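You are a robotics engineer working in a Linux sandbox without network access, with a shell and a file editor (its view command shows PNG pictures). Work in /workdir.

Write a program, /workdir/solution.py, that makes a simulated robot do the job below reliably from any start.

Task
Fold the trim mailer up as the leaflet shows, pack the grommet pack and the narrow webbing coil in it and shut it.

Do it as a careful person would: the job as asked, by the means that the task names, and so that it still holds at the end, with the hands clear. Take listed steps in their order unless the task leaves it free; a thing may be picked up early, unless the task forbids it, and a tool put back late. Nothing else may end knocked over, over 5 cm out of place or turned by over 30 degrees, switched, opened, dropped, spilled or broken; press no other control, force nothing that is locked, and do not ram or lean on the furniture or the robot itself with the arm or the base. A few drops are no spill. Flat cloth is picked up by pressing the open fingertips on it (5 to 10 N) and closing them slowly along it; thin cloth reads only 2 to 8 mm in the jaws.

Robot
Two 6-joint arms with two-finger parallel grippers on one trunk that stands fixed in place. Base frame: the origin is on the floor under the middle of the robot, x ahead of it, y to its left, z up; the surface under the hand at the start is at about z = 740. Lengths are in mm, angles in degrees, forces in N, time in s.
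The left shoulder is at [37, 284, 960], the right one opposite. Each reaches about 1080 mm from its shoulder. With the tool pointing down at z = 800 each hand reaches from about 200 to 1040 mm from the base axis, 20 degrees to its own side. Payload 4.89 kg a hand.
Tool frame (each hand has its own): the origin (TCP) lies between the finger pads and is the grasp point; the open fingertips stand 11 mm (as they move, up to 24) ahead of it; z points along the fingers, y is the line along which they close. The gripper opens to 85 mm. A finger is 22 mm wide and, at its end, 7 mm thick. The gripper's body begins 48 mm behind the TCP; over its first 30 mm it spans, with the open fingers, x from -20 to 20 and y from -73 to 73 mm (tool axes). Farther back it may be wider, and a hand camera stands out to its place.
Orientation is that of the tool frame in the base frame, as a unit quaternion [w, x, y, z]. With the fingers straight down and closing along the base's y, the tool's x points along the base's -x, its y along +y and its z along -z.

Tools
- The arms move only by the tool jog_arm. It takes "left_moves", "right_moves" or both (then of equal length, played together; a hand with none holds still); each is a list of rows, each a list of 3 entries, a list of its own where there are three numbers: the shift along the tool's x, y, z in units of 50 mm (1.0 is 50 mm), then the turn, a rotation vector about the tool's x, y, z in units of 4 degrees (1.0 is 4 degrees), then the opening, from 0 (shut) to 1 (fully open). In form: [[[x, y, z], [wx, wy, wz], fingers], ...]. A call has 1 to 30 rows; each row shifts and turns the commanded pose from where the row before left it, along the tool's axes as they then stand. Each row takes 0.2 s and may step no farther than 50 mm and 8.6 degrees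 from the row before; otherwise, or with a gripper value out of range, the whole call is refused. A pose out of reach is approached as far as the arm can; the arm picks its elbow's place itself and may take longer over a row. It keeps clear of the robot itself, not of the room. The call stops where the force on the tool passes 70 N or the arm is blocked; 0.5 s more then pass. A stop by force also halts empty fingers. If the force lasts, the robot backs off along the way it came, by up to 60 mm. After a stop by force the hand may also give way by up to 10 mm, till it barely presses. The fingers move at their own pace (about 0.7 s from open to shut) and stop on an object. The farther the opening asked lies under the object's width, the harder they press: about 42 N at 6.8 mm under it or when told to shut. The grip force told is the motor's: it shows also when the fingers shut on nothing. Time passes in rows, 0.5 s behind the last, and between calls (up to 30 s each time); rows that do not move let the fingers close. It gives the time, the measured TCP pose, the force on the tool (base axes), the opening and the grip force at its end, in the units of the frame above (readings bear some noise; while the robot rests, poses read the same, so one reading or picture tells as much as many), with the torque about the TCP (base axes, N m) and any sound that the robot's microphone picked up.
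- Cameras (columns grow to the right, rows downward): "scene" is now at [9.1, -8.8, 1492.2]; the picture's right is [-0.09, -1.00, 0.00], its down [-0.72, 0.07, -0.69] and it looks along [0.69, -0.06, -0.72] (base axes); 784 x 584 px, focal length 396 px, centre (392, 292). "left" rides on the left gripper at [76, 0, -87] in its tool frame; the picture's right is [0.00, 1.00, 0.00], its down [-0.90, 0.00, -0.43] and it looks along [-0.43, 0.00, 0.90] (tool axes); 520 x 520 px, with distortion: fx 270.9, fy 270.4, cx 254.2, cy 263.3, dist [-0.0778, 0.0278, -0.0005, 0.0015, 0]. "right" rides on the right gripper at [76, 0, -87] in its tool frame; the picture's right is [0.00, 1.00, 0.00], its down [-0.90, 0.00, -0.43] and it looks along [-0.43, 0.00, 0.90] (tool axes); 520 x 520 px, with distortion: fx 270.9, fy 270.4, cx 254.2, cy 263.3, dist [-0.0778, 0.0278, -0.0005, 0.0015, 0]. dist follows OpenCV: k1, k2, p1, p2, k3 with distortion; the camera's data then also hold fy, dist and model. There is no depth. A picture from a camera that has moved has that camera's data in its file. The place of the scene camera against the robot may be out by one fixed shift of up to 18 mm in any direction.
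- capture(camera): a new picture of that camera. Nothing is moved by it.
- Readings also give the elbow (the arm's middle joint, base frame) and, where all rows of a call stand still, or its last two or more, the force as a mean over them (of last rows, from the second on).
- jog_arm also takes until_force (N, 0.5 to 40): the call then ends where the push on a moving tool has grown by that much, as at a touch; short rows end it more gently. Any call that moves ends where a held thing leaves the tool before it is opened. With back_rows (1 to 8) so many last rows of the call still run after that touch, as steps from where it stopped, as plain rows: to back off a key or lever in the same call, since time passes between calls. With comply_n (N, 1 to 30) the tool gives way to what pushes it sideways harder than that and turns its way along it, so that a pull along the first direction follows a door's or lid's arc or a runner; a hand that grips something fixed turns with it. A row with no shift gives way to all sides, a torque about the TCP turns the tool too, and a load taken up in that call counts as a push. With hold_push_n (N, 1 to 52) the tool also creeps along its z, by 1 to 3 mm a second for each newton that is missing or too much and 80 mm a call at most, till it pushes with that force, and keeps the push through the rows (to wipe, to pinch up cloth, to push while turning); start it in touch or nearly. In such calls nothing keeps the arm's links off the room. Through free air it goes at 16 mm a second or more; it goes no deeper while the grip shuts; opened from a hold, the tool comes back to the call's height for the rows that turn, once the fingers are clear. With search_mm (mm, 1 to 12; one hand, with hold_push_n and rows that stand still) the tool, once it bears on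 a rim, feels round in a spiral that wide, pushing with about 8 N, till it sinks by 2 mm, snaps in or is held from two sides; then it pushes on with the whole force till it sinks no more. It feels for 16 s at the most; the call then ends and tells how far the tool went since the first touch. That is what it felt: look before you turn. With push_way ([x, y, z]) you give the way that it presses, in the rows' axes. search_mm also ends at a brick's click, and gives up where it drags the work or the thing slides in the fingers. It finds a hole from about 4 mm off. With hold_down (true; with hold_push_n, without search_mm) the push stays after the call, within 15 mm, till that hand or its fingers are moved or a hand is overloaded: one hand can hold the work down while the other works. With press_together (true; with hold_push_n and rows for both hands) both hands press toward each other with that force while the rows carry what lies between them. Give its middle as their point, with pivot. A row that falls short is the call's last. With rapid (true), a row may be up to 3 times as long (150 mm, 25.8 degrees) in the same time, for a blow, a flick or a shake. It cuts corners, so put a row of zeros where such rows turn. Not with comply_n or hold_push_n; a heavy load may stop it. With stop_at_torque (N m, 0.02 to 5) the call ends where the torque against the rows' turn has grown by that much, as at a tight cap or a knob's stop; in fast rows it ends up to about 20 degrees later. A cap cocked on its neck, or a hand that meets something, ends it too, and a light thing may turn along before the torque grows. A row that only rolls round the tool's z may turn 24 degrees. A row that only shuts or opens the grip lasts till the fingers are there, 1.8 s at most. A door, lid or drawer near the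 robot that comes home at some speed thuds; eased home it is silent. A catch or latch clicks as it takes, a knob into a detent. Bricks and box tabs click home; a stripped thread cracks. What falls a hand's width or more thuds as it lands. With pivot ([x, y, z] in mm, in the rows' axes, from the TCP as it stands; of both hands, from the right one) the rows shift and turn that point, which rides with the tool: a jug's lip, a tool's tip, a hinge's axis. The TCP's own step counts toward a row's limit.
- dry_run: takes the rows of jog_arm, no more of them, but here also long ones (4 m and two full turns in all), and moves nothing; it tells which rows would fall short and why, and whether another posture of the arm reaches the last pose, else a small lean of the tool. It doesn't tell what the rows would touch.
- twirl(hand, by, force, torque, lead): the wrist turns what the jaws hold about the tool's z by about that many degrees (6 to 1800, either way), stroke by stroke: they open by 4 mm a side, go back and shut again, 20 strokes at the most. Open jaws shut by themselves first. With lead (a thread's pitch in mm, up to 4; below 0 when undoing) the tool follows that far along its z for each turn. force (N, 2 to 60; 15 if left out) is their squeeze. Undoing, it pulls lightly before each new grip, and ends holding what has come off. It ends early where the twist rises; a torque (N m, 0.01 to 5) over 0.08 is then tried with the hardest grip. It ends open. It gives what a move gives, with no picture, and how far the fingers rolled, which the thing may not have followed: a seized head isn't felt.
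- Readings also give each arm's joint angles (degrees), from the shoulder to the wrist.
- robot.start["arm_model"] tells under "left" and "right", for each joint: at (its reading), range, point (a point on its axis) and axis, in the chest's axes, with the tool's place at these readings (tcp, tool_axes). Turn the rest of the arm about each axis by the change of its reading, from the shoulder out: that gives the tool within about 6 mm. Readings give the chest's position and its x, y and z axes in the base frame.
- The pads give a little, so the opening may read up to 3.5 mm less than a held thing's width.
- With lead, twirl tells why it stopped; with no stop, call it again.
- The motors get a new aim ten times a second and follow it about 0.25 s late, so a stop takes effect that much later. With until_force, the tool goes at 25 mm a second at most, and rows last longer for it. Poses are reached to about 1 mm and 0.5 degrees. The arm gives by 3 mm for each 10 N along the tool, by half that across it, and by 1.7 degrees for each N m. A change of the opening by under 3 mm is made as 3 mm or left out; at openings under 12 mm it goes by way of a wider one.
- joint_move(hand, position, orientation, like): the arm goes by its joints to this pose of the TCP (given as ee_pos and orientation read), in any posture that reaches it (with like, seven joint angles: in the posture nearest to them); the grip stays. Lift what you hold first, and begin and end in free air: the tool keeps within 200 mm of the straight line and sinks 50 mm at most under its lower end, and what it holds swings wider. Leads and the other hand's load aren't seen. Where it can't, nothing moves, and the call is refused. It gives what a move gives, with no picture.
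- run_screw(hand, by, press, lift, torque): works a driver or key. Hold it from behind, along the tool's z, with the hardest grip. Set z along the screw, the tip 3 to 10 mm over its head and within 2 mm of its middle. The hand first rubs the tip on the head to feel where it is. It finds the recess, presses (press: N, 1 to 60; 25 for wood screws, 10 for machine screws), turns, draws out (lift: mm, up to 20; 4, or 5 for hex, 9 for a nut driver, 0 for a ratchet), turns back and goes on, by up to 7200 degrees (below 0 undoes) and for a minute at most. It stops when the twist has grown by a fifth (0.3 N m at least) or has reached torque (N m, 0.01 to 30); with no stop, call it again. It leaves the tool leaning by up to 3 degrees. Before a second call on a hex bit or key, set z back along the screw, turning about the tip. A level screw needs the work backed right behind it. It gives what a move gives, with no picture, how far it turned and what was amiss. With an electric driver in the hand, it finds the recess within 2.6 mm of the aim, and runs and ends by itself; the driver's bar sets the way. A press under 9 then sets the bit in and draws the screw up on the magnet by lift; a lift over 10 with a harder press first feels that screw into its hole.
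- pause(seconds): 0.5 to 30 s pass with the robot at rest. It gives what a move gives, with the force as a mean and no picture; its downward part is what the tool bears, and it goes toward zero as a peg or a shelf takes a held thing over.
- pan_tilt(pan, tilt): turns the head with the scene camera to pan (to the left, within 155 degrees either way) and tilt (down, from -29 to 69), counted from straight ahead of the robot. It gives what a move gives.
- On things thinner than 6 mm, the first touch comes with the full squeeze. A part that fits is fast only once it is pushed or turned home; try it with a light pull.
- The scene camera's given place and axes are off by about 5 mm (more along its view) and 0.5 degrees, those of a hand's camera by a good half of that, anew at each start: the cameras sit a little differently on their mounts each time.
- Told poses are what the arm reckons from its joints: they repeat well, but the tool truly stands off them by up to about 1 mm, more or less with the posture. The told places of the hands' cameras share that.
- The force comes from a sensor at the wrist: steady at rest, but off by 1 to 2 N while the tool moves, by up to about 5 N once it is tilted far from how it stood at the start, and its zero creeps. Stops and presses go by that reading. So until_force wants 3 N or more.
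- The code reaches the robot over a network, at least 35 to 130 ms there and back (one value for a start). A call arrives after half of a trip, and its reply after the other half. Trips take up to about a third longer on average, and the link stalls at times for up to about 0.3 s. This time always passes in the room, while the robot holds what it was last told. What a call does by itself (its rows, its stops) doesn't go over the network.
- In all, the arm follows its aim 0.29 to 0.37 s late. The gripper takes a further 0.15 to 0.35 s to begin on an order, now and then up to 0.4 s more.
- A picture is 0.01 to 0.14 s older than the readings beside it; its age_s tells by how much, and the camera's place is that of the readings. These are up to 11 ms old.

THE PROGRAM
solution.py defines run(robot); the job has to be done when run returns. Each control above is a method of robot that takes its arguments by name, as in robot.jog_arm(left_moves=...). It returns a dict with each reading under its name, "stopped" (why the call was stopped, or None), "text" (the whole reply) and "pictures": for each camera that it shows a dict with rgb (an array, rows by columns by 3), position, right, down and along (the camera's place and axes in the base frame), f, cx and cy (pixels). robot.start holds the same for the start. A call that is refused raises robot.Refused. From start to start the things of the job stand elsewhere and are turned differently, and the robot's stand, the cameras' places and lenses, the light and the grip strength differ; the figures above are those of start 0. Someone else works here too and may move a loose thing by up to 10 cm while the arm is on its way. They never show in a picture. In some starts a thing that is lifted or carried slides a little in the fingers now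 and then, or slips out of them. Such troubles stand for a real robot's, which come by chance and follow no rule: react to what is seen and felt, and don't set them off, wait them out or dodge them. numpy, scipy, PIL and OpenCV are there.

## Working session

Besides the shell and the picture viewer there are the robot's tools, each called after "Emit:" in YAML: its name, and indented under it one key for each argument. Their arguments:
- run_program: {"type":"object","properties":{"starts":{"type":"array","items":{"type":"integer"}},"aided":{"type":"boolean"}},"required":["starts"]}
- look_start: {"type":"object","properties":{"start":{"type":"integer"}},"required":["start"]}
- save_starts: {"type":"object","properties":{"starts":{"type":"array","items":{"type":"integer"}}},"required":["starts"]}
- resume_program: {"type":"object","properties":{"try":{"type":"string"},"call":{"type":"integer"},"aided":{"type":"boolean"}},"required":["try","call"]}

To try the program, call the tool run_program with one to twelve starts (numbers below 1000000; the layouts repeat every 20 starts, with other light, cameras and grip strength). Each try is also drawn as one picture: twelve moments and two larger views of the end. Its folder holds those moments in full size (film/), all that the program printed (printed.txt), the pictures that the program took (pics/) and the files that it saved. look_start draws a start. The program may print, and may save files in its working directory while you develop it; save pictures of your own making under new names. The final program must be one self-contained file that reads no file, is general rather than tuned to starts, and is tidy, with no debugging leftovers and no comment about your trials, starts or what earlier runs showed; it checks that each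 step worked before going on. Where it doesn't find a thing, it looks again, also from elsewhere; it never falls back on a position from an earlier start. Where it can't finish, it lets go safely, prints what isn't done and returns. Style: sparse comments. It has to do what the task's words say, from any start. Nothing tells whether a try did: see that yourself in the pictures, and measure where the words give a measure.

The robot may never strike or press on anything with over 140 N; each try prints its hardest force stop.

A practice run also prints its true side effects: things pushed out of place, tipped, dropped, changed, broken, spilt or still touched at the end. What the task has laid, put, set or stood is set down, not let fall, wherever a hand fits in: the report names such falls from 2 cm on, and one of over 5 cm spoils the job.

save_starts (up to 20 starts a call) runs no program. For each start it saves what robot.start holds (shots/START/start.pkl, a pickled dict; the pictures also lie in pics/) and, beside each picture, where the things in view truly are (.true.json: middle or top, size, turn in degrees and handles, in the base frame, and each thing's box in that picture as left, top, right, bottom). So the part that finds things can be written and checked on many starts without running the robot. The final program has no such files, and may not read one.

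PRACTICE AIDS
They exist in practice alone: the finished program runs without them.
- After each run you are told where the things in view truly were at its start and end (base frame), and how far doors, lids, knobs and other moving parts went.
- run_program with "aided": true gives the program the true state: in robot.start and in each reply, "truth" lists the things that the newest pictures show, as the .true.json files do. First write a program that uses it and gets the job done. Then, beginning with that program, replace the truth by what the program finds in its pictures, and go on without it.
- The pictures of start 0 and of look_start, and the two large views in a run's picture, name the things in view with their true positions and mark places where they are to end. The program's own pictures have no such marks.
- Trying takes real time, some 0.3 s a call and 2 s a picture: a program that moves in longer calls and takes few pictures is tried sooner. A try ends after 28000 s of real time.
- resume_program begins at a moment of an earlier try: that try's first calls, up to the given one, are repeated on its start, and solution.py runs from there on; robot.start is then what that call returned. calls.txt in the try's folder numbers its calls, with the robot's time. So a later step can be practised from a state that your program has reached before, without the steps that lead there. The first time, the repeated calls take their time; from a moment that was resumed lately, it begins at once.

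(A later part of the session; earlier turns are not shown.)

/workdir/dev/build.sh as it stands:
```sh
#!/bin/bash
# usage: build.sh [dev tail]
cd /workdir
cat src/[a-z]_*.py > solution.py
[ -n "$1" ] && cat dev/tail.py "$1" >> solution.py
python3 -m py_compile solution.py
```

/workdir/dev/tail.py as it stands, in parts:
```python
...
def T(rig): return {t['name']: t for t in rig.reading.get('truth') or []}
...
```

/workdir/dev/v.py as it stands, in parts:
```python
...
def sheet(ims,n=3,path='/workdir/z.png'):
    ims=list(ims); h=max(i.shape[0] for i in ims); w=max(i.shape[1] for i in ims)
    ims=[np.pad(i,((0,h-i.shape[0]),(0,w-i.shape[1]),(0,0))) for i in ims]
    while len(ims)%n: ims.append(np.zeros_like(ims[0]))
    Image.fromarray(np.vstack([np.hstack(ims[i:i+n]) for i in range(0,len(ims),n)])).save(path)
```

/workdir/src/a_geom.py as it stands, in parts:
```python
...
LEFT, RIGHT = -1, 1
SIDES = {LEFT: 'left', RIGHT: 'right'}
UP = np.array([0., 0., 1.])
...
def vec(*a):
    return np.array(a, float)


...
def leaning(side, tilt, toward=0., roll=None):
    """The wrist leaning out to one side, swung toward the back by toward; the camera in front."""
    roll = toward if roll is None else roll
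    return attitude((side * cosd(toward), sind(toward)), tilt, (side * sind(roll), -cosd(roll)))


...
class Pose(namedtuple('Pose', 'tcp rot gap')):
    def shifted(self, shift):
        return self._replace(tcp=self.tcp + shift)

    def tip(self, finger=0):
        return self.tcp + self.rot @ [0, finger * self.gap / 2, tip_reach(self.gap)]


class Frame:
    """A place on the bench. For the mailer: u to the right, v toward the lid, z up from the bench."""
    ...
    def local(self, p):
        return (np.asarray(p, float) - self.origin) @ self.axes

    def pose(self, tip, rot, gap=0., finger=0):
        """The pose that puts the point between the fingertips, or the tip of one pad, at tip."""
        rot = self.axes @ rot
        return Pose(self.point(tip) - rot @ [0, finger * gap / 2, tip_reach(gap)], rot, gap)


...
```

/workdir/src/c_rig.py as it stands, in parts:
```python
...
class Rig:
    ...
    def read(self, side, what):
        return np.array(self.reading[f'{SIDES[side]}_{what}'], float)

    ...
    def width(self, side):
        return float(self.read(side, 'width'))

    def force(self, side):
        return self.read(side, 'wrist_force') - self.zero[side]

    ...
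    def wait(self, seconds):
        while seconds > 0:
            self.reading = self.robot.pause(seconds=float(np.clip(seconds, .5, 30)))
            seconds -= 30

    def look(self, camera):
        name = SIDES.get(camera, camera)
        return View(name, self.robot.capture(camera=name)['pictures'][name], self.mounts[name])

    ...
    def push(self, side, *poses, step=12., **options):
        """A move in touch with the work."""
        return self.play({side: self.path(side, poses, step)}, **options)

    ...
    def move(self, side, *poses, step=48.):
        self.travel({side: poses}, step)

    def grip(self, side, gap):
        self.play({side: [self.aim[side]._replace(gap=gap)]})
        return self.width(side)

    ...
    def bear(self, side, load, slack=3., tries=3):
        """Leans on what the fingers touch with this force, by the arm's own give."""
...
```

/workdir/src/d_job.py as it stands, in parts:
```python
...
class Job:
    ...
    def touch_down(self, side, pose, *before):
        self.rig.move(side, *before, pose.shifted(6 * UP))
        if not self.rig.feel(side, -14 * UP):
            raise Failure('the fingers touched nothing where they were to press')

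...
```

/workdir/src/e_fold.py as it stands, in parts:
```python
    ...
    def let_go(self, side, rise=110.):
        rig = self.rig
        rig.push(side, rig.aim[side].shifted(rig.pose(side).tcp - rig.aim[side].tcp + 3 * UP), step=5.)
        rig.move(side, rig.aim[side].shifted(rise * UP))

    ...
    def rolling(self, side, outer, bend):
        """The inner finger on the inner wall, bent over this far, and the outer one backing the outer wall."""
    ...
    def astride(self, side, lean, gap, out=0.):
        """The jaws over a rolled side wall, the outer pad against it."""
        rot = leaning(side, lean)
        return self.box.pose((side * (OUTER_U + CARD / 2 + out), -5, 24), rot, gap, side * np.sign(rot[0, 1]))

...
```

```bash
cd /workdir; cut -c1-210 runs/042_start29/printed.txt | head -100
```

```text
 13.8 surveyed [756.5  98.1 740. ] 140.0 789 0.0 |  | 756,97 y140 | L(0,0,0) R(0,0,0)   
STATE job.box = Frame([756.5, 98.1, 740.0], 140.00); job.bench = Frame([554.3, 0.0, 740.0], -89.59); job.level = {} ; job.rig.mounts.update({'left': vec(*[-0.12, -0.91, 7.79, -0.06, 0.24, -0.47]), 'right': vec(
 30.1 surveyed [690.4   1.7 739.4] -176.2 381 0.0 |  | 689,1 y-176 | L(0,0,0) R(0,0,0)   
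 48.4 surveyed [675.5   9.5 739.4] -107.3 846 0.0 |  | 675,9 y-108 | L(0,0,0) R(0,0,0)   
 62.0 surveyed [638.9   0.7 739.4] -90.3 738 0.0 |  | 638,1 y-91 | L(0,0,0) R(0,0,0)   
STATE job.box = Frame([638.9, 0.7, 739.4], -90.27); job.bench = Frame([554.3, 0.0, 739.4], -89.59); job.level = {-1: 739.7, 1: 739.4} ; job.rig.mounts.update({'scene': vec(*[2.06, -8.19, 7.93, 0.0, 0.0, 0.0]), 
 65.4 located [638.4   1. ] -90.4 {} 282 [0.0, 0.0, 0.0] |  | 638,1 y-91 | L(0,0,0) R(0,0,0)   
 74.2 held |  | 639,1 y-91 | L(-4,-6,34) R(-0,-0,0) [  9.9 -39.3  12.3]  
 82.2 edge [ 0.7  0.4 -0.3] |  | 639,1 y-91 | L(-3,-5,34) R(0,0,0) [100.9 179.4   7.4]  stopped in row 8 (right hand): the force on the to
 83.2 pry 0 2.0 |  | 639,1 y-91 | L(-3,-6,34) R(2,5,-0) [100.8 178.7   7.8]  
 84.3 pry 2 2.5 |  | 639,1 y-91 | L(-3,-6,34) R(2,6,-1) [101.  178.3  13. ]  
 85.5 pry 4 2.8 | B=3 lid=2 Rlidwg=2 | 639,1 y-91 | L(-4,-6,34) R(2,6,-1) [100.7 178.   19. ]  
 86.7 pry 8 2.9 | B=5 lid=4 Rlidwg=3 | 639,1 y-91 | L(-4,-6,35) R(2,5,-0) [100.8 176.9  28.2]  
 87.9 pry 13 3.3 | B=8 lid=7 Rlidwg=4 | 639,1 y-91 | L(-3,-6,34) R(2,7,-0) [100.8 174.   41.7]  
 89.0 pry 20 3.2 | B=12 lid=11 Rlidwg=5 | 639,1 y-91 | L(-4,-6,34) R(2,5,-0) [100.8 169.1  57.6]  
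 90.2 pry 30 3.2 | B=19 lid=14 Rlidwg=6 | 639,1 y-91 | L(-4,-6,34) R(1,4,-0) [101.  158.   81.4]  
 91.6 pry 45 3.2 | B=33 lid=14 Rlidwg=7 | 639,1 y-91 | L(-4,-5,34) R(-0,4,1) [101.6 134.6 112.7]  
 93.3 pried | B=7 | 639,1 y-91 | L(-3,-6,34) R(-1,-1,-0)   
 97.5 swung 60 | B=52 lid=11 Rlidwg=5 | 639,1 y-91 | L(-3,-6,34) R(0,1,-2) [113.4 100.6 133.1]  
101.1 swung 136 | B=130 lid=8 Rlidwg=5 | 639,0 y-91 | L(-3,-5,34) R(0,2,-0) [113.1 -64.1 107.6]  
104.7 swung 60 | B=62 Rlidwg=2 | 639,0 y-91 | L(-3,-5,34) R(0,0,-0) [113.2  97.3 126.6]  
108.7 behind | B=62 Rlidwg=2 | 639,0 y-91 | L(-2,-3,34) R(0,0,0) [71.5 98.3 25.9]  
111.9 136 | B=134 Rlidwg=2 | 639,0 y-91 | L(-3,-3,34) R(-1,4,1) [72.7 30.3 39.9]  
113.3 150 | B=141 RBe=-12 | 639,0 y-91 | L(-4,-4,34) R(-0,9,6) [72.5 25.6 35.4]  
121.9 waited | B=142 RBe=-13 | 639,0 y-91 | L(-3,-4,34) R(-1,7,6) [72.6 25.1 35.1]  
131.9 located [639.3   0.3] -90.5 {'back': 81, 'lid': 2} 191 [0.0, 0.0, 0.0] |  | 639,0 y-91 | L(0,0,0) R(0,-1,-0)   
140.8 held | B=82 | 639,0 y-91 | L(-3,-4,31) R(0,-0,-0) [-44.8  12.5   4.3]  
150.5 swung 136 | B=82 F=134 | 640,0 y-91 | L(-2,-4,30) R(1,-4,2) [ 35.7 -10.9  44.5]  
151.9 swung 146 | B=82 F=139 LFe=-8 RFe=-8 | 640,0 y-91 | L(-2,-3,31) R(2,-8,7) [35.3 -7.8 41.9]  
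160.6 waited | B=82 F=140 LFe=-11 RFe=-11 | 640,0 y-90 | L(-2,-2,30) R(1,-6,6)   
164.1 swung 70 | B=82 F=83 | 640,0 y-90 | L(-2,-3,31) R(-0,1,0) [ 35.5 -55.9  52.5]  
168.6 located [639.9  -0.8] -90.1 {'front': 77} 263 [4.1, 35.3] | B=82 F=83 | 640,0 y-90 | L(-2,-3,31) R(0,0,0)   
173.6 ear 90 | B=81 F=83 RBe=87 | 640,0 y-90 | L(-2,-2,33) R(-0,-0,1) [99.6 20.2 19.5]  
175.3 ear 160 | B=76 F=83 RBe=156 | 640,0 y-90 | L(-3,-2,32) R(1,-2,2) [57.2 33.6 16.9]  
180.7 ear back | B=76 F=83 RBe=89 | 640,0 y-90 | L(-3,-2,33) R(-0,-1,1)   
186.0 ear 90 | B=76 F=84 RBe=89 RFe=87 | 640,0 y-90 | L(-2,-1,32) R(0,0,-0) [100.8 -20.   22.2]  
187.8 ear 160 | B=76 F=80 RBe=89 RFe=157 | 640,0 y-90 | L(-3,-1,32) R(1,1,-1) [ 57.8 -32.8  18.9]  
193.2 ear back | B=76 F=78 RBe=89 RFe=90 | 640,0 y-90 | L(-2,-1,32) R(-1,1,-0)   
199.1 located [640.5   0.1] -90.3 {'front': 78, 'back': 76} 490 [0.2, 0.0, 0.2] | RBe=89 RFe=90 | 640,0 y-90 | L(0,0,0) R(0,0,0)   
207.1 drawn | RBe=89 RFe=90 | 592,1 y-88 | L(0,0,0) R(-0,0,-0)   
208.3 located [592.3   1.3] -88.3 {'front': 78, 'back': 75} 133 [0.2, 0.1, 0.2] | RBe=89 RFe=90 | 592,1 y-88 | L(0,-0,-0) R(0,0,0)   
217.3 held | B=75 F=77 RBe=89 RFe=90 | 593,1 y-88 | L(-0,-0,-0) R(2,-6,32) [ 3.1 10.2  7.3]  
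222.7 ear 90 | B=75 F=77 LBe=89 RBe=89 RFe=90 | 593,1 y-88 | L(4,-2,-9) R(5,-6,32) [-97.6  21.2  19.7]  
224.5 ear 160 | B=74 F=77 LBe=159 RBe=89 RFe=90 | 593,1 y-88 | L(4,-2,-9) R(5,-6,32) [-54.8  35.8  15.7]  
229.8 ear back | B=74 F=77 LBe=91 RBe=89 RFe=90 | 593,1 y-88 | L(6,-1,-9) R(5,-6,32)   
236.0 ear 90 | B=74 F=84 LBe=90 LFe=87 RBe=89 RFe=90 | 593,1 y-88 | L(-1,-0,-0) R(2,-3,31) [-100.9  -21.    21.4]  
237.8 ear 160 | B=74 F=79 LBe=90 LFe=160 RBe=89 RFe=90 | 593,1 y-88 | L(-1,1,0) R(2,-3,31) [-58.2 -33.6  18.8]  
243.2 ear back | B=74 F=78 LBe=90 LFe=92 RBe=89 RFe=90 | 593,1 y-88 | L(1,0,-1) R(2,-4,32)   
245.7 located [593.   2.] -88.5 {'front': 78, 'back': 74} 60 [0.1, 51.9] | B=74 F=78 LBe=90 LFe=92 RBe=89 RFe=90 | 593,1 y-88 | L(0,0,0) R(3,-3,31)   
268.6 located [592.8   2.5] -88.7 {'front': 85, 'back': 82} 70 [0.0, 49.7] | B=83 F=83 LBe=90 LFe=92 RBe=89 RFe=90 | 593,1 y-88 | L(0,0,0) R(1,-3,31)   
273.6 side 15 | B=83 F=83 LBe=90 LFe=92 Lo=9 RBe=89 RFe=90 | 594,1 y-88 | L(1,-1,-1) R(1,-3,31) [-137.3  -54.4  -10.5]  
275.3 side 45 | B=83 F=83 LBe=90 LFe=92 Lo=40 RBe=89 RFe=90 | 594,1 y-89 | L(-1,-0,-2) R(1,-3,31) [-134.   -51.    16.4]  
276.9 side 75 | B=83 F=83 LBe=90 LFe=92 Lo=71 RBe=89 RFe=90 | 594,1 y-89 | L(-2,-0,-1) R(1,-3,31) [-117.4  -46.9   36.2]  
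278.3 side 92 | B=83 F=83 LBe=90 LFe=92 Lo=89 RBe=89 RFe=90 | 594,1 y-89 | L(-1,1,-1) R(1,-3,31) [-102.8  -45.9   41.7]  
280.6 side 35 | B=83 F=83 LBe=90 LFe=92 Lo=41 RBe=89 RFe=90 | 594,1 y-89 | L(1,1,0) R(2,-3,31) [-136.8  -52.3    7.9]  
289.8 roll 100 | B=83 F=83 LBe=91 LFe=92 Li=16 Lo=90 Lt=83 RBe=89 RFe=90 | 594,1 y-89 | L(0,1,3) R(2,-3,31) [-72.1  -5.   40.7]  
293.2 roll 150 | B=84 F=84 LBe=89 LFe=90 Li=60 Lo=89 Lt=91 RBe=89 RFe=90 | 594,1 y-89 | L(0,-2,3) R(1,-2,31) [-80.3  -5.   27.7]  
296.6 pinch 1 16.1 | B=84 F=84 LBe=93 LFe=93 Li=98 Lo=91 Lt=73 RBe=89 RFe=90 | 594,2 y-89 | L(-4,1,4) R(2,-2,31) [-85.7  -4.8  25. ]  
298.2 pinch 4 9.1 | B=84 F=84 LBe=90 LFe=90 Li=110 Lo=90 Lt=70 RBe=89 RFe=90 | 594,2 y-89 | L(-5,-1,6) R(1,-2,31) [-88.6  -4.9  25.2]  
298.2 pinch 7 9.1 | B=84 F=84 LBe=90 LFe=90 Li=110 Lo=90 Lt=70 RBe=89 RFe=90 | 594,2 y-89 | L(-5,-1,6) R(1,-2,31) [-88.6  -4.9  25.2]  
298.2 pinch 0 9.1 | B=84 F=84 LBe=90 LFe=90 Li=110 Lo=90 Lt=70 RBe=89 RFe=90 | 594,2 y-89 | L(-5,-1,6) R(1,-2,31) [-88.6  -4.9  25.2]  
308.3 seated 0 | B=83 F=83 LBe=90 LFe=90 Li=109 Lo=90 Lt=70 RBe=89 RFe=90 | 594,2 y-89 | L(-1,0,29) R(1,-0,30) [-88.3  -5.2  62.6]  
315.7 located [601.8   7.5] -90.8 {} 70 [3.7, 31.2, 68.9] | LBe=87 LFe=87 Li=64 Lo=51 Lt=49 RBe=89 RFe=90 | 594,1 y-89 | L(0,0,0) R(0,0,0)   
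324.5 held | B=84 F=83 LBe=86 LFe=87 Li=74 Lo=47 Lt=47 RBe=89 RFe=90 | 594,2 y-89 | L(-3,-6,33) R(0,0,-0) [-2.1 12.7  7.5]  
328.6 side 15 | B=84 F=84 LBe=85 LFe=87 Li=74 Lo=46 RBe=89 RFe=90 Ro=6 | 594,2 y-89 | L(-3,-6,32) R(-5,-11,-7) [136.3 -58.3 -14.2]  
330.2 side 45 | B=85 F=84 LBe=83 LFe=85 Li=74 Lo=45 RBe=89 RFe=90 Ro=51 | 596,0 y-87 | L(-3,-1,31) R(1,-0,-3) [133.6 -50.8  16.3]  
331.7 side 75 | B=85 F=84 LBe=83 LFe=84 Li=74 Lo=45 RBe=89 RFe=90 Ro=86 | 597,0 y-87 | L(-2,1,33) R(1,1,-1) [117.2 -46.7  35.9]  
333.1 side 92 | B=84 F=84 LBe=83 LFe=84 Li=73 Lo=44 RBe=140 RFe=134 Ro=94 | 596,2 y-88 | L(-7,0,33) R(16,-5,-6) [108.5 -47.4  38.2]  
335.5 side 35 | B=84 F=83 LBe=83 LFe=84 Li=73 Lo=44 RBe=89 RFe=90 Ro=45 | 596,2 y-88 | L(-7,0,33) R(-1,0,0) [137.1 -51.5   7.4]  
343.9 roll 100 | B=83 F=83 LBe=83 LFe=84 Li=72 Lo=44 RBe=106 RFe=107 Ri=11 Ro=92 Rt=80 | 596,2 y-88 | L(-6,0,33) R(10,1,8) [75.4 -3.1 43.1]  
348.2 roll 150 | B=83 F=83 LBe=83 LFe=84 Li=71 Lo=44 RBe=95 RFe=95 Ri=74 Ro=91 Rt=76 | 596,2 y-88 | L(-7,-0,33) R(13,3,-1) [85.1 -3.2 26.8]  
351.7 pinch 1 15.6 | B=83 F=83 LBe=83 LFe=84 Li=70 Lo=43 RBe=92 RFe=92 Ri=102 Ro=91 Rt=70 | 596,3 y-88 | L(-8,1,32) R(27,-1,9) [92.6 -3.3 25.8]  
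353.6 pinch 4 9.9 | B=83 F=83 LBe=83 LFe=84 Li=70 Lo=43 RBe=90 RFe=90 Ri=111 Ro=90 Rt=69 | 596,3 y-88 | L(-9,0,33) R(22,3,5) [94.3 -3.4 26.1]  
353.6 pinch 7 9.9 | B=83 F=83 LBe=83 LFe=84 Li=70 Lo=43 RBe=90 RFe=90 Ri=111 Ro=90 Rt=69 | 596,3 y-88 | L(-9,0,33) R(22,3,5) [94.3 -3.4 26.1]  
353.6 pinch 0 9.9 | B=83 F=83 LBe=83 LFe=84 Li=70 Lo=43 RBe=90 RFe=90 Ri=111 Ro=90 Rt=69 | 596,3 y-88 | L(-9,0,33) R(22,3,5) [94.3 -3.4 26.1]  
365.7 seated 0 | B=84 F=84 LBe=83 LFe=84 Li=70 Lo=43 RBe=99 RFe=99 Ri=79 Ro=57 Rt=40 | 596,3 y-88 | L(-6,1,32) R(-5,-1,28) [82.8 -4.3 61.3]  
373.0 located [601.3  21. ] -89.8 {} 69 [25.4, 109.8, 140.6] | LBe=83 LFe=84 Li=64 Lo=42 Lt=50 RBe=89 RFe=90 Ri=62 Ro=51 Rt=42 | 596,3 y-88 | L(0,0,0) R(0,0,0)   
375.7 located [614.6  -1.1] -90.7 {} 37 [37.1, 31.2, 73.2] | LBe=83 LFe=84 Li=64 Lo=42 Lt=50 RBe=89 RFe=90 Ri=62 Ro=51 Rt=42 | 596,3 y-88 | L(0,0,0) R(0,0,0)   
375.7 located [612.    1.4] -89.1 {} 28 [24.2, 19.1, 62.9] | LBe=83 LFe=84 Li=64 Lo=42 Lt=50 RBe=89 RFe=90 Ri=62 Ro=51 Rt=42 | 596,3 y-88 | L(0,0,0) R(0,0,0)   
FAILURE the mailer was not seen in the shape it should have
375.7 fail | LBe=83 LFe=84 Li=64 Lo=42 Lt=50 RBe=89 RFe=90 Ri=62 Ro=51 Rt=42 | 596,3 y-88 | L(0,0,0) R(0,0,0)   
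```

```bash
cd /workdir; grep -h -E "roll|pinch|seat|press" runs/02[3-6]*/printed.txt | cut -c1-220; awk '$2>285 && $2<316' runs/042_start29/calls.txt; ls runs/042_start29/film
```

```text
226.6 roll 45 56 56.4 | B=83 F=86 LBe=90 LFe=91 Li=13 Lo=90 Lt=29 RBe=87 RFe=92 | 593,1 y-89 | L(-3,-1,1) R(3,-1,33) [-89.2   0.6  78.2]  
229.2 roll 80 53 52.8 | B=83 F=86 LBe=90 LFe=91 Li=13 Lo=90 Lt=63 RBe=87 RFe=92 | 593,1 y-89 | L(-1,1,2) R(3,-1,33) [-73.9   0.5  57. ]  
231.0 roll 105 52 52.8 | B=84 F=86 LBe=90 LFe=91 Li=12 Lo=90 Lt=86 RBe=87 RFe=92 | 593,1 y-89 | L(-0,1,2) R(3,-1,33) [-73.3   0.5  40.6]  
233.4 roll 130 40 40.7 | B=85 F=86 LBe=90 LFe=91 Li=33 Lo=90 Lt=93 RBe=87 RFe=92 | 593,1 y-89 | L(0,0,2) R(2,-1,33) [-76.7   0.7  30.9]  
234.9 roll 150 29 28.0 | B=85 F=86 LBe=90 LFe=91 Li=52 Lo=90 Lt=96 RBe=87 RFe=92 | 593,1 y-89 | L(1,0,1) R(2,-1,33) [-81.3   0.5  26.2]  
236.2 roll 165 19 21.1 | B=86 F=86 LBe=90 LFe=91 Li=63 Lo=90 Lt=97 RBe=87 RFe=92 | 593,1 y-89 | L(3,-0,3) R(2,-1,33) [-84.8   0.6  25.6]  
237.5 roll 180 10 20.4 | B=86 F=86 LBe=89 LFe=89 Li=64 Lo=89 Lt=97 RBe=87 RFe=92 | 593,1 y-89 | L(13,-0,5) R(1,-1,32) [-86.    0.7  26.5]  
238.4 pinched 20.4 | B=86 F=86 LBe=89 LFe=89 Li=65 Lo=89 Lt=96 RBe=87 RFe=92 | 593,1 y-89 | L(12,-0,5) R(1,-1,32) [-86.1   0.6  26.5]  
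241.5 rolled 0 | B=83 F=86 LBe=88 LFe=89 Li=35 Lo=52 Lt=56 RBe=87 RFe=92 | 593,1 y-89 | L(0,0,0) R(1,-0,32) [-91.1   0.1  93.3]  
240.1 pinch 18.8 28.7 | B=86 F=86 LBe=93 LFe=94 Li=84 Lo=91 Lt=81 RBe=87 RFe=92 | 593,1 y-89 | L(-1,0,6) R(2,-0,32) [-85.1   0.   23.8]  
right_still pressing with: 32
260.5 press 8 | B=88 F=88 LFe=90 Li=98 Lo=90 Lt=81 RBe=87 RFe=92 | 593,1 y-89 | L(-0,0,6) R(-0,-0,32) [-87.9   0.9  61.6]  
261.4 press 14 | B=88 F=88 LFe=90 Li=98 Lo=90 Lt=81 RBe=87 RFe=92 | 593,1 y-89 | L(-0,-1,10) R(-0,-0,32) [-87.7   0.9  61.4]  
262.3 press 20 | B=88 F=88 LFe=90 Li=97 Lo=90 Lt=83 RBe=87 RFe=92 | 593,1 y-89 | L(1,-3,17) R(-0,0,32) [-86.9   1.1  61.3]  
263.2 press 28 | B=88 F=88 LFe=90 Li=90 Lo=90 Lt=91 RBe=87 RFe=92 | 593,1 y-89 | L(1,-1,22) R(-0,1,31) [-86.8   1.1  60.4]  
297.8 roll 100 | B=88 F=88 LBe=90 LFe=90 Li=90 Lo=90 Lt=90 RBe=90 RFe=92 Ri=12 Ro=90 Rt=84 | 594,0 y-89 | L(-2,-1,32) R(-0,1,2) [72.4 -5.9 40.4]  
301.2 roll 150 | B=88 F=88 LBe=90 LFe=90 Li=90 Lo=90 Lt=90 RBe=90 RFe=91 Ri=48 Ro=90 Rt=99 | 594,0 y-89 | L(-2,-1,32) R(-0,-4,2) [81.1 -5.5 27.3]  
303.9 pinch 1 20.4 | B=88 F=88 LBe=90 LFe=90 Li=90 Lo=90 Lt=90 RBe=92 RFe=92 Ri=74 Ro=90 Rt=88 | 594,0 y-89 | L(-2,-1,32) R(4,-3,7) [85.3 -5.1 25.7]  
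305.8 pinch 4 16.4 | B=88 F=88 LBe=90 LFe=90 Li=90 Lo=90 Lt=90 RBe=90 RFe=92 Ri=92 Ro=90 Rt=76 | 594,0 y-89 | L(-3,-2,32) R(8,-1,6) [86.9 -5.  26.3]  
307.6 pinch 7 10.4 | B=88 F=88 LBe=90 LFe=90 Li=90 Lo=90 Lt=90 RBe=90 RFe=90 Ri=109 Ro=90 Rt=70 | 594,0 y-89 | L(-2,-1,32) R(9,-1,5) [89.8 -5.  26.5]  
307.6 pinch 0 10.4 | B=88 F=88 LBe=90 LFe=90 Li=90 Lo=90 Lt=90 RBe=90 RFe=90 Ri=109 Ro=90 Rt=70 | 594,0 y-89 | L(-2,-1,32) R(9,-1,5) [89.8 -5.  26.5]  
317.4 seated 2 | B=89 F=89 LBe=90 Li=90 Lo=90 Lt=89 RBe=90 RFe=90 Ri=86 Ro=90 Rt=94 | 594,0 y-89 | L(-1,-0,31) R(-0,-2,28) [87.  -4.9 59.8]  
157 286.5 s jog_arm
158 289.8 s jog_arm
159 293.2 s jog_arm
160 295.1 s jog_arm
161 296.6 s jog_arm
162 298.2 s jog_arm
163 299.2 s jog_arm
164 301.0 s jog_arm
165 301.9 s jog_arm
166 303.1 s jog_arm
167 304.9 s jog_arm
168 306.3 s jog_arm
169 307.3 s jog_arm
170 308.3 s jog_arm
171 309.8 s jog_arm
172 310.8 s jog_arm
173 312.3 s jog_arm
174 313.7 s jog_arm
175 315.7 s jog_arm
176 315.8 s capture
177 315.9 s capture
00_0s.png
01_19s.png
02_48s.png
03_72s.png
04_95s.png
05_128s.png
06_161s.png
07_200s.png
08_246s.png
09_301s.png
10_371s.png
11_377s.png
```

```bash
cd /workdir; grep STATE runs/042_start29/printed.txt | tail -1; cat >> dev/tail.py <<'E'
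def s29(job):
    job.box = Frame([592.8, 2.5, 739.4], -88.7); job.bench = Frame([554.3, 0.0, 739.4], -89.59); job.level = {-1: 739.7, 1: 739.4}
E
grep STATE runs/042_start29/printed.txt | tail -1 | sed 's/.*; job.rig.mounts/    job.rig.mounts/' >> dev/tail.py
cat >> dev/tail.py <<'E'
def fine(job, tag, side):
    D = T(job.rig); w = SIDES[side]
    g = lambda n: D.get('trim mailer ' + n, {}).get('now', -1)
    print('%5.1f %-10s o%.1f t%.1f i%.1f sum%.1f B%.1f F%.1f e%.0f/%.0f w%.1f' % (job.rig.reading['time_s'], tag, g(w + ' outer wall'), g(w + ' wall top'), g(w + ' inner wall'), g(w + ' outer wall') + g(w + ' wall top') + g(w + ' inner wall'), g('back wall'), g('front wall'), g(w + ' back ear'), g(w + ' front ear'), job.rig.width(side)),
          job.rig.force(side) @ job.box.axes, job.box.local(job.rig.pose(side).tip()), 'clicks', job.rig.clicks, (job.rig.reading['stopped'] or '')[:30])
E
cat > dev/e1.py <<'E'

@guarded
def run(job, rig):
    s29(job); side = LEFT; self = job
    job.angles = {'back': 83, 'front': 83, **{(w+' ear',s):90 for w in('front','back') for s in SIDES}}
    rig.aim[side] = job.rolling(side, 90, 150); rig.zero[side] = rig.read(side, 'wrist_force') - job.box.axes @ vec(0, -2, 3)
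    fine(job, 'start', side)
    rig.push(side, self.astride(side, 0, 26), self.astride(side, -3, 23, 1.2)); fine(job, 'lean', side)
    rig.push(side, self.astride(side, -3, 21, 1.2)._replace(gap=0.)); fine(job, 'pinch', side)
    rig.push(side, self.astride(side, 1, rig.width(side))._replace(gap=0.)); fine(job, 'rock', side)
    rig.wait(1); fine(job, 'wait', side)
    rig.grip(side, 24); fine(job, 'open', side)
    top = self.box.pose((side * 88, -5, 63), leaning(side, 0))
    rig.move(side, rig.aim[side].shifted(48 * UP)); fine(job, 'up', side)
    rig.look('left'); rig.look('right')
    self.touch_down(side, top, top.shifted(10 * UP)); fine(job, 'touch', side)
    for f in (10, 20, 30, 40, 50):
        rig.bear(side, -f * UP, tries=2); fine(job, 'press%d' % f, side)
        if rig.clicks >= 2: break
    rig.look('right')
    self.let_go(side, 20.); fine(job, 'off', side)
E
dev/build.sh dev/e1.py
```

```text
STATE job.box = Frame([638.9, 0.7, 739.4], -90.27); job.bench = Frame([554.3, 0.0, 739.4], -89.59); job.level = {-1: 739.7, 1: 739.4} ; job.rig.mounts.update({'scene': vec(*[2.06, -8.19, 7.93, 0.0, 0.0, 0.0]), 'left': vec(*[-1.29, -0.52, 7.6, -0.0, 0.41, -0.34]), 'right': vec(*[0.68, -1.57, 1.97, -0.23, 0.13, -0.37])})
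```

Emit:
resume_program:
  try: "042_start29"
  call: 159
  aided: true

```text
start 29: the program ran to its end; ended at 319 s after 23 calls; force stops 0; side effects: to box is still touched; picture: runs/043_start29/film.png
truly, at the start (base frame, mm): trim mailer middle [756.0, 97.0, 741.0], turned 140.0 degrees; grommet pack middle [970.0, -309.0, 748.0], turned -40.0 degrees; trim mailer inside top [753.0, 94.0, 743.0], turned 140.0 degrees; narrow webbing coil middle [902.0, 260.0, 748.0], turned -57.0 degrees; trim mailer right front ear middle [723.0, 236.0, 741.0], turned to -0.0 degrees (shut 90.0, open 0.0); trim mailer right inner wall middle [614.0, 218.0, 741.0], turned to 0.0 degrees (shut 90.0, open 0.0); trim mailer right wall top middle [638.0, 198.0, 741.0], turned to 0.0 degrees (shut 90.0, open 0.0); trim mailer right outer wall middle [663.0, 177.0, 741.0], turned to -0.0 degrees (shut 90.0, open 0.0); trim mailer front wall middle [811.0, 162.0, 741.0], turned to 0.0 degrees (shut 90.0, open 0.0); trim mailer right back ear middle [614.0, 108.0, 741.0], turned to 0.0 degrees (shut 90.0, open 0.0); trim mailer left lid wing middle [724.0, -99.0, 741.0], turned to 0.0 degrees (shut 90.0, open 0.0); trim mailer tuck flap middle [594.0, -93.0, 741.0], turned to -0.0 degrees (shut 90.0, open 0.0); trim mailer back wall middle [700.0, 32.0, 741.0], turned to -0.0 degrees (shut 90.0, open 0.0); trim mailer lid middle [646.0, -32.0, 741.0], turned to -0.0 degrees (shut 90.0, open 0.0); trim mailer left back ear middle [789.0, -41.0, 741.0], turned to 0.0 degrees (shut 90.0, open 0.0); trim mailer right lid wing middle [567.0, 35.0, 741.0], turned to 0.0 degrees (shut 90.0, open 0.0)
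truly, at the end (base frame, mm): trim mailer middle [594.0, 2.0, 741.0], turned -89.0 degrees; grommet pack middle [970.0, -309.0, 748.0], turned -40.0 degrees; trim mailer inside top [598.0, 2.0, 743.0], turned -89.0 degrees; narrow webbing coil middle [902.0, 260.0, 748.0], turned -57.0 degrees; trim mailer left wall top middle [592.0, 92.0, 801.0], turned to 69.5 degrees (shut 90.0, open 0.0); trim mailer back wall middle [654.0, 3.0, 770.0], turned to 83.6 degrees (shut 90.0, open 0.0); trim mailer front wall middle [534.0, 0.0, 770.0], turned to 83.5 degrees (shut 90.0, open 0.0); trim mailer left inner wall middle [592.0, 88.0, 773.0], turned to 109.0 degrees (shut 90.0, open 0.0); trim mailer left lid wing middle [660.0, 106.0, 855.0], turned to 0.0 degrees (shut 90.0, open 0.0); trim mailer left outer wall middle [592.0, 95.0, 771.0], turned to 89.8 degrees (shut 90.0, open 0.0); trim mailer left front ear middle [557.0, 91.0, 772.0], turned to 89.5 degrees (shut 90.0, open 0.0); trim mailer right back ear middle [631.0, -88.0, 772.0], turned to 88.9 degrees (shut 90.0, open 0.0); trim mailer right front ear middle [561.0, -89.0, 772.0], turned to 89.7 degrees (shut 90.0, open 0.0); trim mailer lid middle [663.0, 3.0, 854.0], turned to 0.4 degrees (shut 90.0, open 0.0); trim mailer right outer wall middle [597.0, -121.0, 741.0], turned to 0.0 degrees (shut 90.0, open 0.0); trim mailer right lid wing middle [665.0, -100.0, 855.0], turned to 1.2 degrees (shut 90.0, open 0.0)
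truly, parts that move: trim mailer right front ear turns from 90 (shut) to 0 (open) degrees: -0 at the start, -11.2 to 157.4 on the way, 89.7 at the end; trim mailer right inner wall turns from 90 (shut) to 0 (open) degrees: 0 at the start, 0 to 0 on the way, 0 at the end; trim mailer right wall top turns from 90 (shut) to 0 (open) degrees: 0 at the start, 0 to 0.1 on the way, 0 at the end; trim mailer right outer wall turns from 90 (shut) to 0 (open) degrees: -0 at the start, -0 to -0 on the way, 0 at the end; trim mailer front wall turns from 90 (shut) to 0 (open) degrees: 0 at the start, -0.1 to 140.2 on the way, 83.5 at the end; trim mailer right back ear turns from 90 (shut) to 0 (open) degrees: 0 at the start, -13 to 155.8 on the way, 88.9 at the end; trim mailer left lid wing turns from 90 (shut) to 0 (open) degrees: 0 at the start, 0 to 0 on the way, 0 at the end; trim mailer tuck flap turns from 90 (shut) to 0 (open) degrees: -0 at the start, -0 to -0 on the way, 0 at the end
293.2 start      o88.9 t90.7 i59.9 sum239.5 B84.1 F84.1 e89/90 w26.8 [-0. -2.  3.] [-80.3  -5.   27.7] clicks 0 
295.1 lean       o88.9 t91.6 i70.1 sum250.6 B84.4 F84.4 e90/90 w23.1 [ 0.9 -2.5  2.2] [-84.3  -4.7  24.3] clicks 0 
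296.6 pinch      o90.7 t72.7 i97.5 sum260.9 B84.0 F84.0 e93/93 w16.1 [-4.7  0.8  3.6] [-85.4  -4.9  25.2] clicks 0 
298.2 rock       o90.0 t70.2 i109.9 sum270.1 B83.6 F83.5 e90/90 w9.1 [-5.6 -1.5  6.3] [-88.8  -4.8  25.3] clicks 0 
299.9 wait       o90.0 t70.2 i109.8 sum270.0 B83.6 F83.5 e90/90 w9.1 [-5.3 -1.1  4.6] [-88.7  -4.9  25.3] clicks 0 
302.1 open       o89.8 t69.4 i109.3 sum268.5 B83.6 F83.5 e90/90 w24.4 [-1.2 -0.6  1.1] [-88.7  -4.9  25.5] clicks 0 
303.1 up         o89.8 t69.4 i109.3 sum268.5 B83.6 F83.5 e90/90 w24.4 [0. 0. 0.] [-86.5  -4.7  72.5] clicks 0 
306.3 touch      o89.8 t69.4 i109.2 sum268.4 B83.6 F83.5 e90/90 w0.0 [-0.6  0.7  0.4] [-88.2  -5.8  63.3] clicks 0 stopped in row 6 (left hand): 
308.3 press10    o89.8 t69.5 i109.1 sum268.4 B83.6 F83.5 e90/90 w0.0 [-1.8 -1.4 10.7] [-88.   -5.5  62.8] clicks 0 
310.2 press20    o89.8 t69.6 i109.0 sum268.4 B83.6 F83.5 e90/90 w0.0 [ 0.4 -0.5 19. ] [-88.1  -5.5  62.9] clicks 0 
312.1 press30    o89.8 t69.6 i108.9 sum268.3 B83.6 F83.5 e90/90 w0.0 [-1.3 -3.1 28.1] [-88.1  -5.5  62.8] clicks 0 
314.0 press40    o89.8 t69.8 i108.8 sum268.4 B83.6 F83.5 e90/90 w0.0 [ 0.6 -2.6 38.7] [-88.1  -5.6  62.7] clicks 0 
316.0 press50    o89.8 t69.8 i108.7 sum268.3 B83.6 F83.5 e90/90 w0.0 [-3.1 -2.5 49.6] [-88.   -5.6  62.6] clicks 0 
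319.1 off        o89.8 t69.5 i109.0 sum268.3 B83.6 F83.5 e90/90 w0.0 [0. 0. 0.] [-88.   -5.4  85.7] clicks 0
```

```bash
cd /workdir; ls runs/043_start29/pics/*.png; python3 - <<'E'
exec(open('/workdir/dev/v.py').read())
ps=sorted(glob.glob('/workdir/runs/043_start29/pics/*.png'))[-3:]
sheet([cv2.resize(np.array(Image.open(p).convert('RGB')),None,fx=1.3,fy=1.3,interpolation=cv2.INTER_CUBIC) for p in ps],3)
E
```

```text
runs/043_start29/pics/199_left.png
runs/043_start29/pics/200_right.png
runs/043_start29/pics/214_right.png
```

View /workdir/z.png

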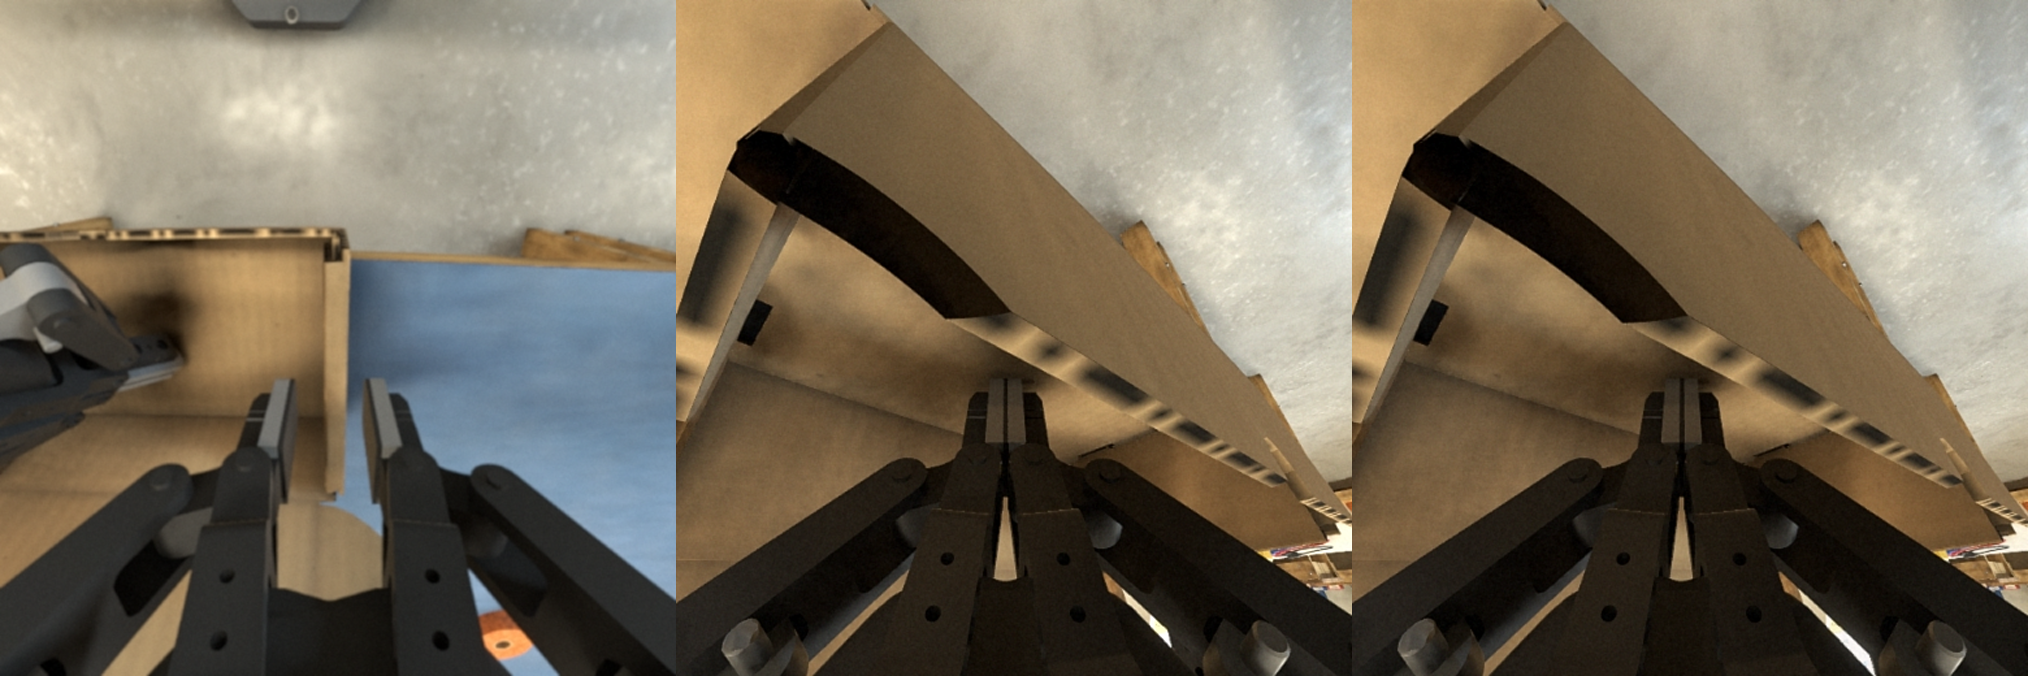

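```bash
cd /workdir; cat > dev/e1.py <<'E'

@guarded
def run(job, rig):
    s29(job); side = LEFT; self = job
    job.angles = {'back': 83, 'front': 83, **{(w+' ear',s):90 for w in('front','back') for s in SIDES}}
    rig.aim[side] = job.rolling(side, 90, 150); rig.zero[side] = rig.read(side, 'wrist_force') - job.box.axes @ vec(0, -2, 3)
    rig.push(side, self.astride(side, 0, 26), self.astride(side, -3, 23, 1.2))
    rig.push(side, self.astride(side, -3, 21, 1.2)._replace(gap=0.)); fine(job, 'pinch', side)
    for lean in (1, 0, -3, -6, -9, 0):
        rig.push(side, self.astride(side, lean, rig.width(side))._replace(gap=0.)); fine(job, 'rock%d' % lean, side)
    for f in (15, 25, 35, 45, 55):
        rig.bear(side, -f * UP, tries=1); fine(job, 'down%d' % f, side)
    rig.bear(side, -15 * UP, tries=1)
    rig.grip(side, 24); fine(job, 'open', side)
E
dev/build.sh dev/e1.py
```

```text
(no output)
```

Emit:
resume_program:
  try: "042_start29"
  call: 159
  aided: true

```text
start 29: the program ran to its end; ended at 313 s after 15 calls; force stops 0; side effects: to box is still touched; picture: runs/044_start29/film.png
truly, at the start (base frame, mm): trim mailer middle [756.0, 97.0, 741.0], turned 140.0 degrees; grommet pack middle [970.0, -309.0, 748.0], turned -40.0 degrees; trim mailer inside top [753.0, 94.0, 743.0], turned 140.0 degrees; narrow webbing coil middle [902.0, 260.0, 748.0], turned -57.0 degrees; trim mailer right front ear middle [723.0, 236.0, 741.0], turned to -0.0 degrees (shut 90.0, open 0.0); trim mailer right inner wall middle [614.0, 218.0, 741.0], turned to 0.0 degrees (shut 90.0, open 0.0); trim mailer right wall top middle [638.0, 198.0, 741.0], turned to 0.0 degrees (shut 90.0, open 0.0); trim mailer right outer wall middle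 [663.0, 177.0, 741.0], turned to -0.0 degrees (shut 90.0, open 0.0); trim mailer front wall middle [811.0, 162.0, 741.0], turned to 0.0 degrees (shut 90.0, open 0.0); trim mailer right back ear middle [614.0, 108.0, 741.0], turned to 0.0 degrees (shut 90.0, open 0.0); trim mailer left lid wing middle [724.0, -99.0, 741.0], turned to 0.0 degrees (shut 90.0, open 0.0); trim mailer tuck flap middle [594.0, -93.0, 741.0], turned to -0.0 degrees (shut 90.0, open 0.0); trim mailer back wall middle [700.0, 32.0, 741.0], turned to -0.0 degrees (shut 90.0, open 0.0); trim mailer lid middle [646.0, -32.0, 741.0], turned to -0.0 degrees (shut 90.0, open 0.0); trim mailer left back ear middle [789.0, -41.0, 741.0], turned to 0.0 degrees (shut 90.0, open 0.0); trim mailer right lid wing middle [567.0, 35.0, 741.0], turned to 0.0 degrees (shut 90.0, open 0.0)
truly, at the end (base frame, mm): trim mailer middle [594.0, 2.0, 741.0], turned -89.0 degrees; grommet pack middle [970.0, -309.0, 748.0], turned -40.0 degrees; narrow webbing coil middle [902.0, 260.0, 748.0], turned -57.0 degrees; trim mailer left inner wall middle [592.0, 88.0, 772.0], turned to 96.3 degrees (shut 90.0, open 0.0); trim mailer left outer wall middle [592.0, 95.0, 771.0], turned to 89.5 degrees (shut 90.0, open 0.0); trim mailer left wall top middle [592.0, 92.0, 800.0], turned to 82.9 degrees (shut 90.0, open 0.0); trim mailer left front ear middle [559.0, 91.0, 770.0], turned to 89.5 degrees (shut 90.0, open 0.0); trim mailer back wall middle [652.0, 3.0, 771.0], turned to 87.8 degrees (shut 90.0, open 0.0); trim mailer front wall middle [536.0, 0.0, 770.0], turned to 87.8 degrees (shut 90.0, open 0.0); trim mailer right back ear middle [629.0, -88.0, 770.0], turned to 88.9 degrees (shut 90.0, open 0.0); trim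 mailer right front ear middle [564.0, -89.0, 770.0], turned to 89.7 degrees (shut 90.0, open 0.0); trim mailer left lid wing middle [652.0, 106.0, 855.0], turned to 0.0 degrees (shut 90.0, open 0.0); trim mailer lid middle [655.0, 3.0, 854.0], turned to 0.3 degrees (shut 90.0, open 0.0); trim mailer right outer wall middle [597.0, -121.0, 742.0], turned to 0.0 degrees (shut 90.0, open 0.0); trim mailer right lid wing middle [657.0, -100.0, 855.0], turned to 1.2 degrees (shut 90.0, open 0.0); trim mailer tuck flap middle [657.0, 3.0, 935.0], turned to -0.0 degrees (shut 90.0, open 0.0)
truly, parts that move: trim mailer right front ear turns from 90 (shut) to 0 (open) degrees: -0 at the start, -0 to 89.7 on the way, 89.7 at the end; trim mailer right inner wall turns from 90 (shut) to 0 (open) degrees: 0 at the start, 0 to 0 on the way, 0 at the end; trim mailer right wall top turns from 90 (shut) to 0 (open) degrees: 0 at the start, 0 to 0 on the way, 0 at the end; trim mailer right outer wall turns from 90 (shut) to 0 (open) degrees: -0 at the start, -0 to -0 on the way, 0 at the end; trim mailer front wall turns from 90 (shut) to 0 (open) degrees: 0 at the start, 0 to 87.8 on the way, 87.8 at the end; trim mailer right back ear turns from 90 (shut) to 0 (open) degrees: 0 at the start, 0 to 89 on the way, 88.9 at the end; trim mailer left lid wing turns from 90 (shut) to 0 (open) degrees: 0 at the start, 0 to 0 on the way, 0 at the end; trim mailer tuck flap turns from 90 (shut) to 0 (open) degrees: -0 at the start, -0 to -0 on the way, -0 at the end
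296.6 pinch      o90.7 t72.7 i97.5 sum260.9 B84.0 F84.0 e93/93 w16.1 [-4.7  0.8  3.6] [-85.4  -4.9  25.2] clicks 0 
298.2 rock1      o90.0 t70.2 i109.9 sum270.1 B83.6 F83.5 e90/90 w9.1 [-5.6 -1.5  6.3] [-88.8  -4.8  25.3] clicks 0 
299.2 rock0      o89.9 t70.5 i109.6 sum270.0 B83.6 F83.5 e90/90 w9.1 [1.4 1.3 3.8] [-88.9  -4.8  25.3] clicks 0 
300.2 rock-3     o90.4 t72.1 i108.1 sum270.6 B83.6 F83.5 e90/90 w9.6 [1.5 2.8 2.8] [-88.5  -4.9  25.3] clicks 0 
301.3 rock-6     o90.4 t75.8 i104.4 sum270.6 B83.6 F83.5 e90/90 w11.2 [-3.  -0.2  2.8] [-89.1  -4.9  25.1] clicks 0 
302.3 rock-9     o90.5 t79.9 i100.5 sum270.9 B83.6 F83.5 e90/90 w12.7 [-8.4  0.8  4.4] [-90.3  -4.6  24.8] clicks 2 
304.1 rock0      o90.0 t79.4 i101.0 sum270.4 B87.1 F87.2 e90/90 w9.6 [-2.6  0.4  2.3] [-88.7  -4.7  24.4] clicks 2 
305.2 down15     o90.1 t79.4 i101.0 sum270.5 B87.2 F87.2 e90/90 w9.6 [-2.4  0.4  9.2] [-88.6  -4.8  24.3] clicks 2 
306.6 down25     o90.0 t79.4 i101.0 sum270.4 B87.2 F87.2 e90/90 w9.6 [-1.9 -3.2 23.9] [-88.7  -4.7  24.3] clicks 2 
307.5 down35     o90.1 t79.4 i100.9 sum270.4 B87.2 F87.3 e90/90 w9.6 [-3.  -6.3 32. ] [-88.7  -4.7  24.2] clicks 2 
308.7 down45     o90.0 t80.5 i99.9 sum270.4 B87.6 F87.6 e90/90 w9.6 [-0.6 -3.3 39.1] [-88.4  -4.6  23.7] clicks 2 
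309.9 down55     o89.9 t82.6 i97.8 sum270.3 B87.7 F87.7 e90/90 w9.1 [-0.9 -2.8 39.5] [-88.5  -4.2  19.2] clicks 2 
313.4 open       o89.5 t82.9 i96.3 sum268.7 B87.8 F87.8 e90/90 w24.4 [-1.2 -0.4  1. ] [-88.7  -4.1  19.7] clicks 2
```

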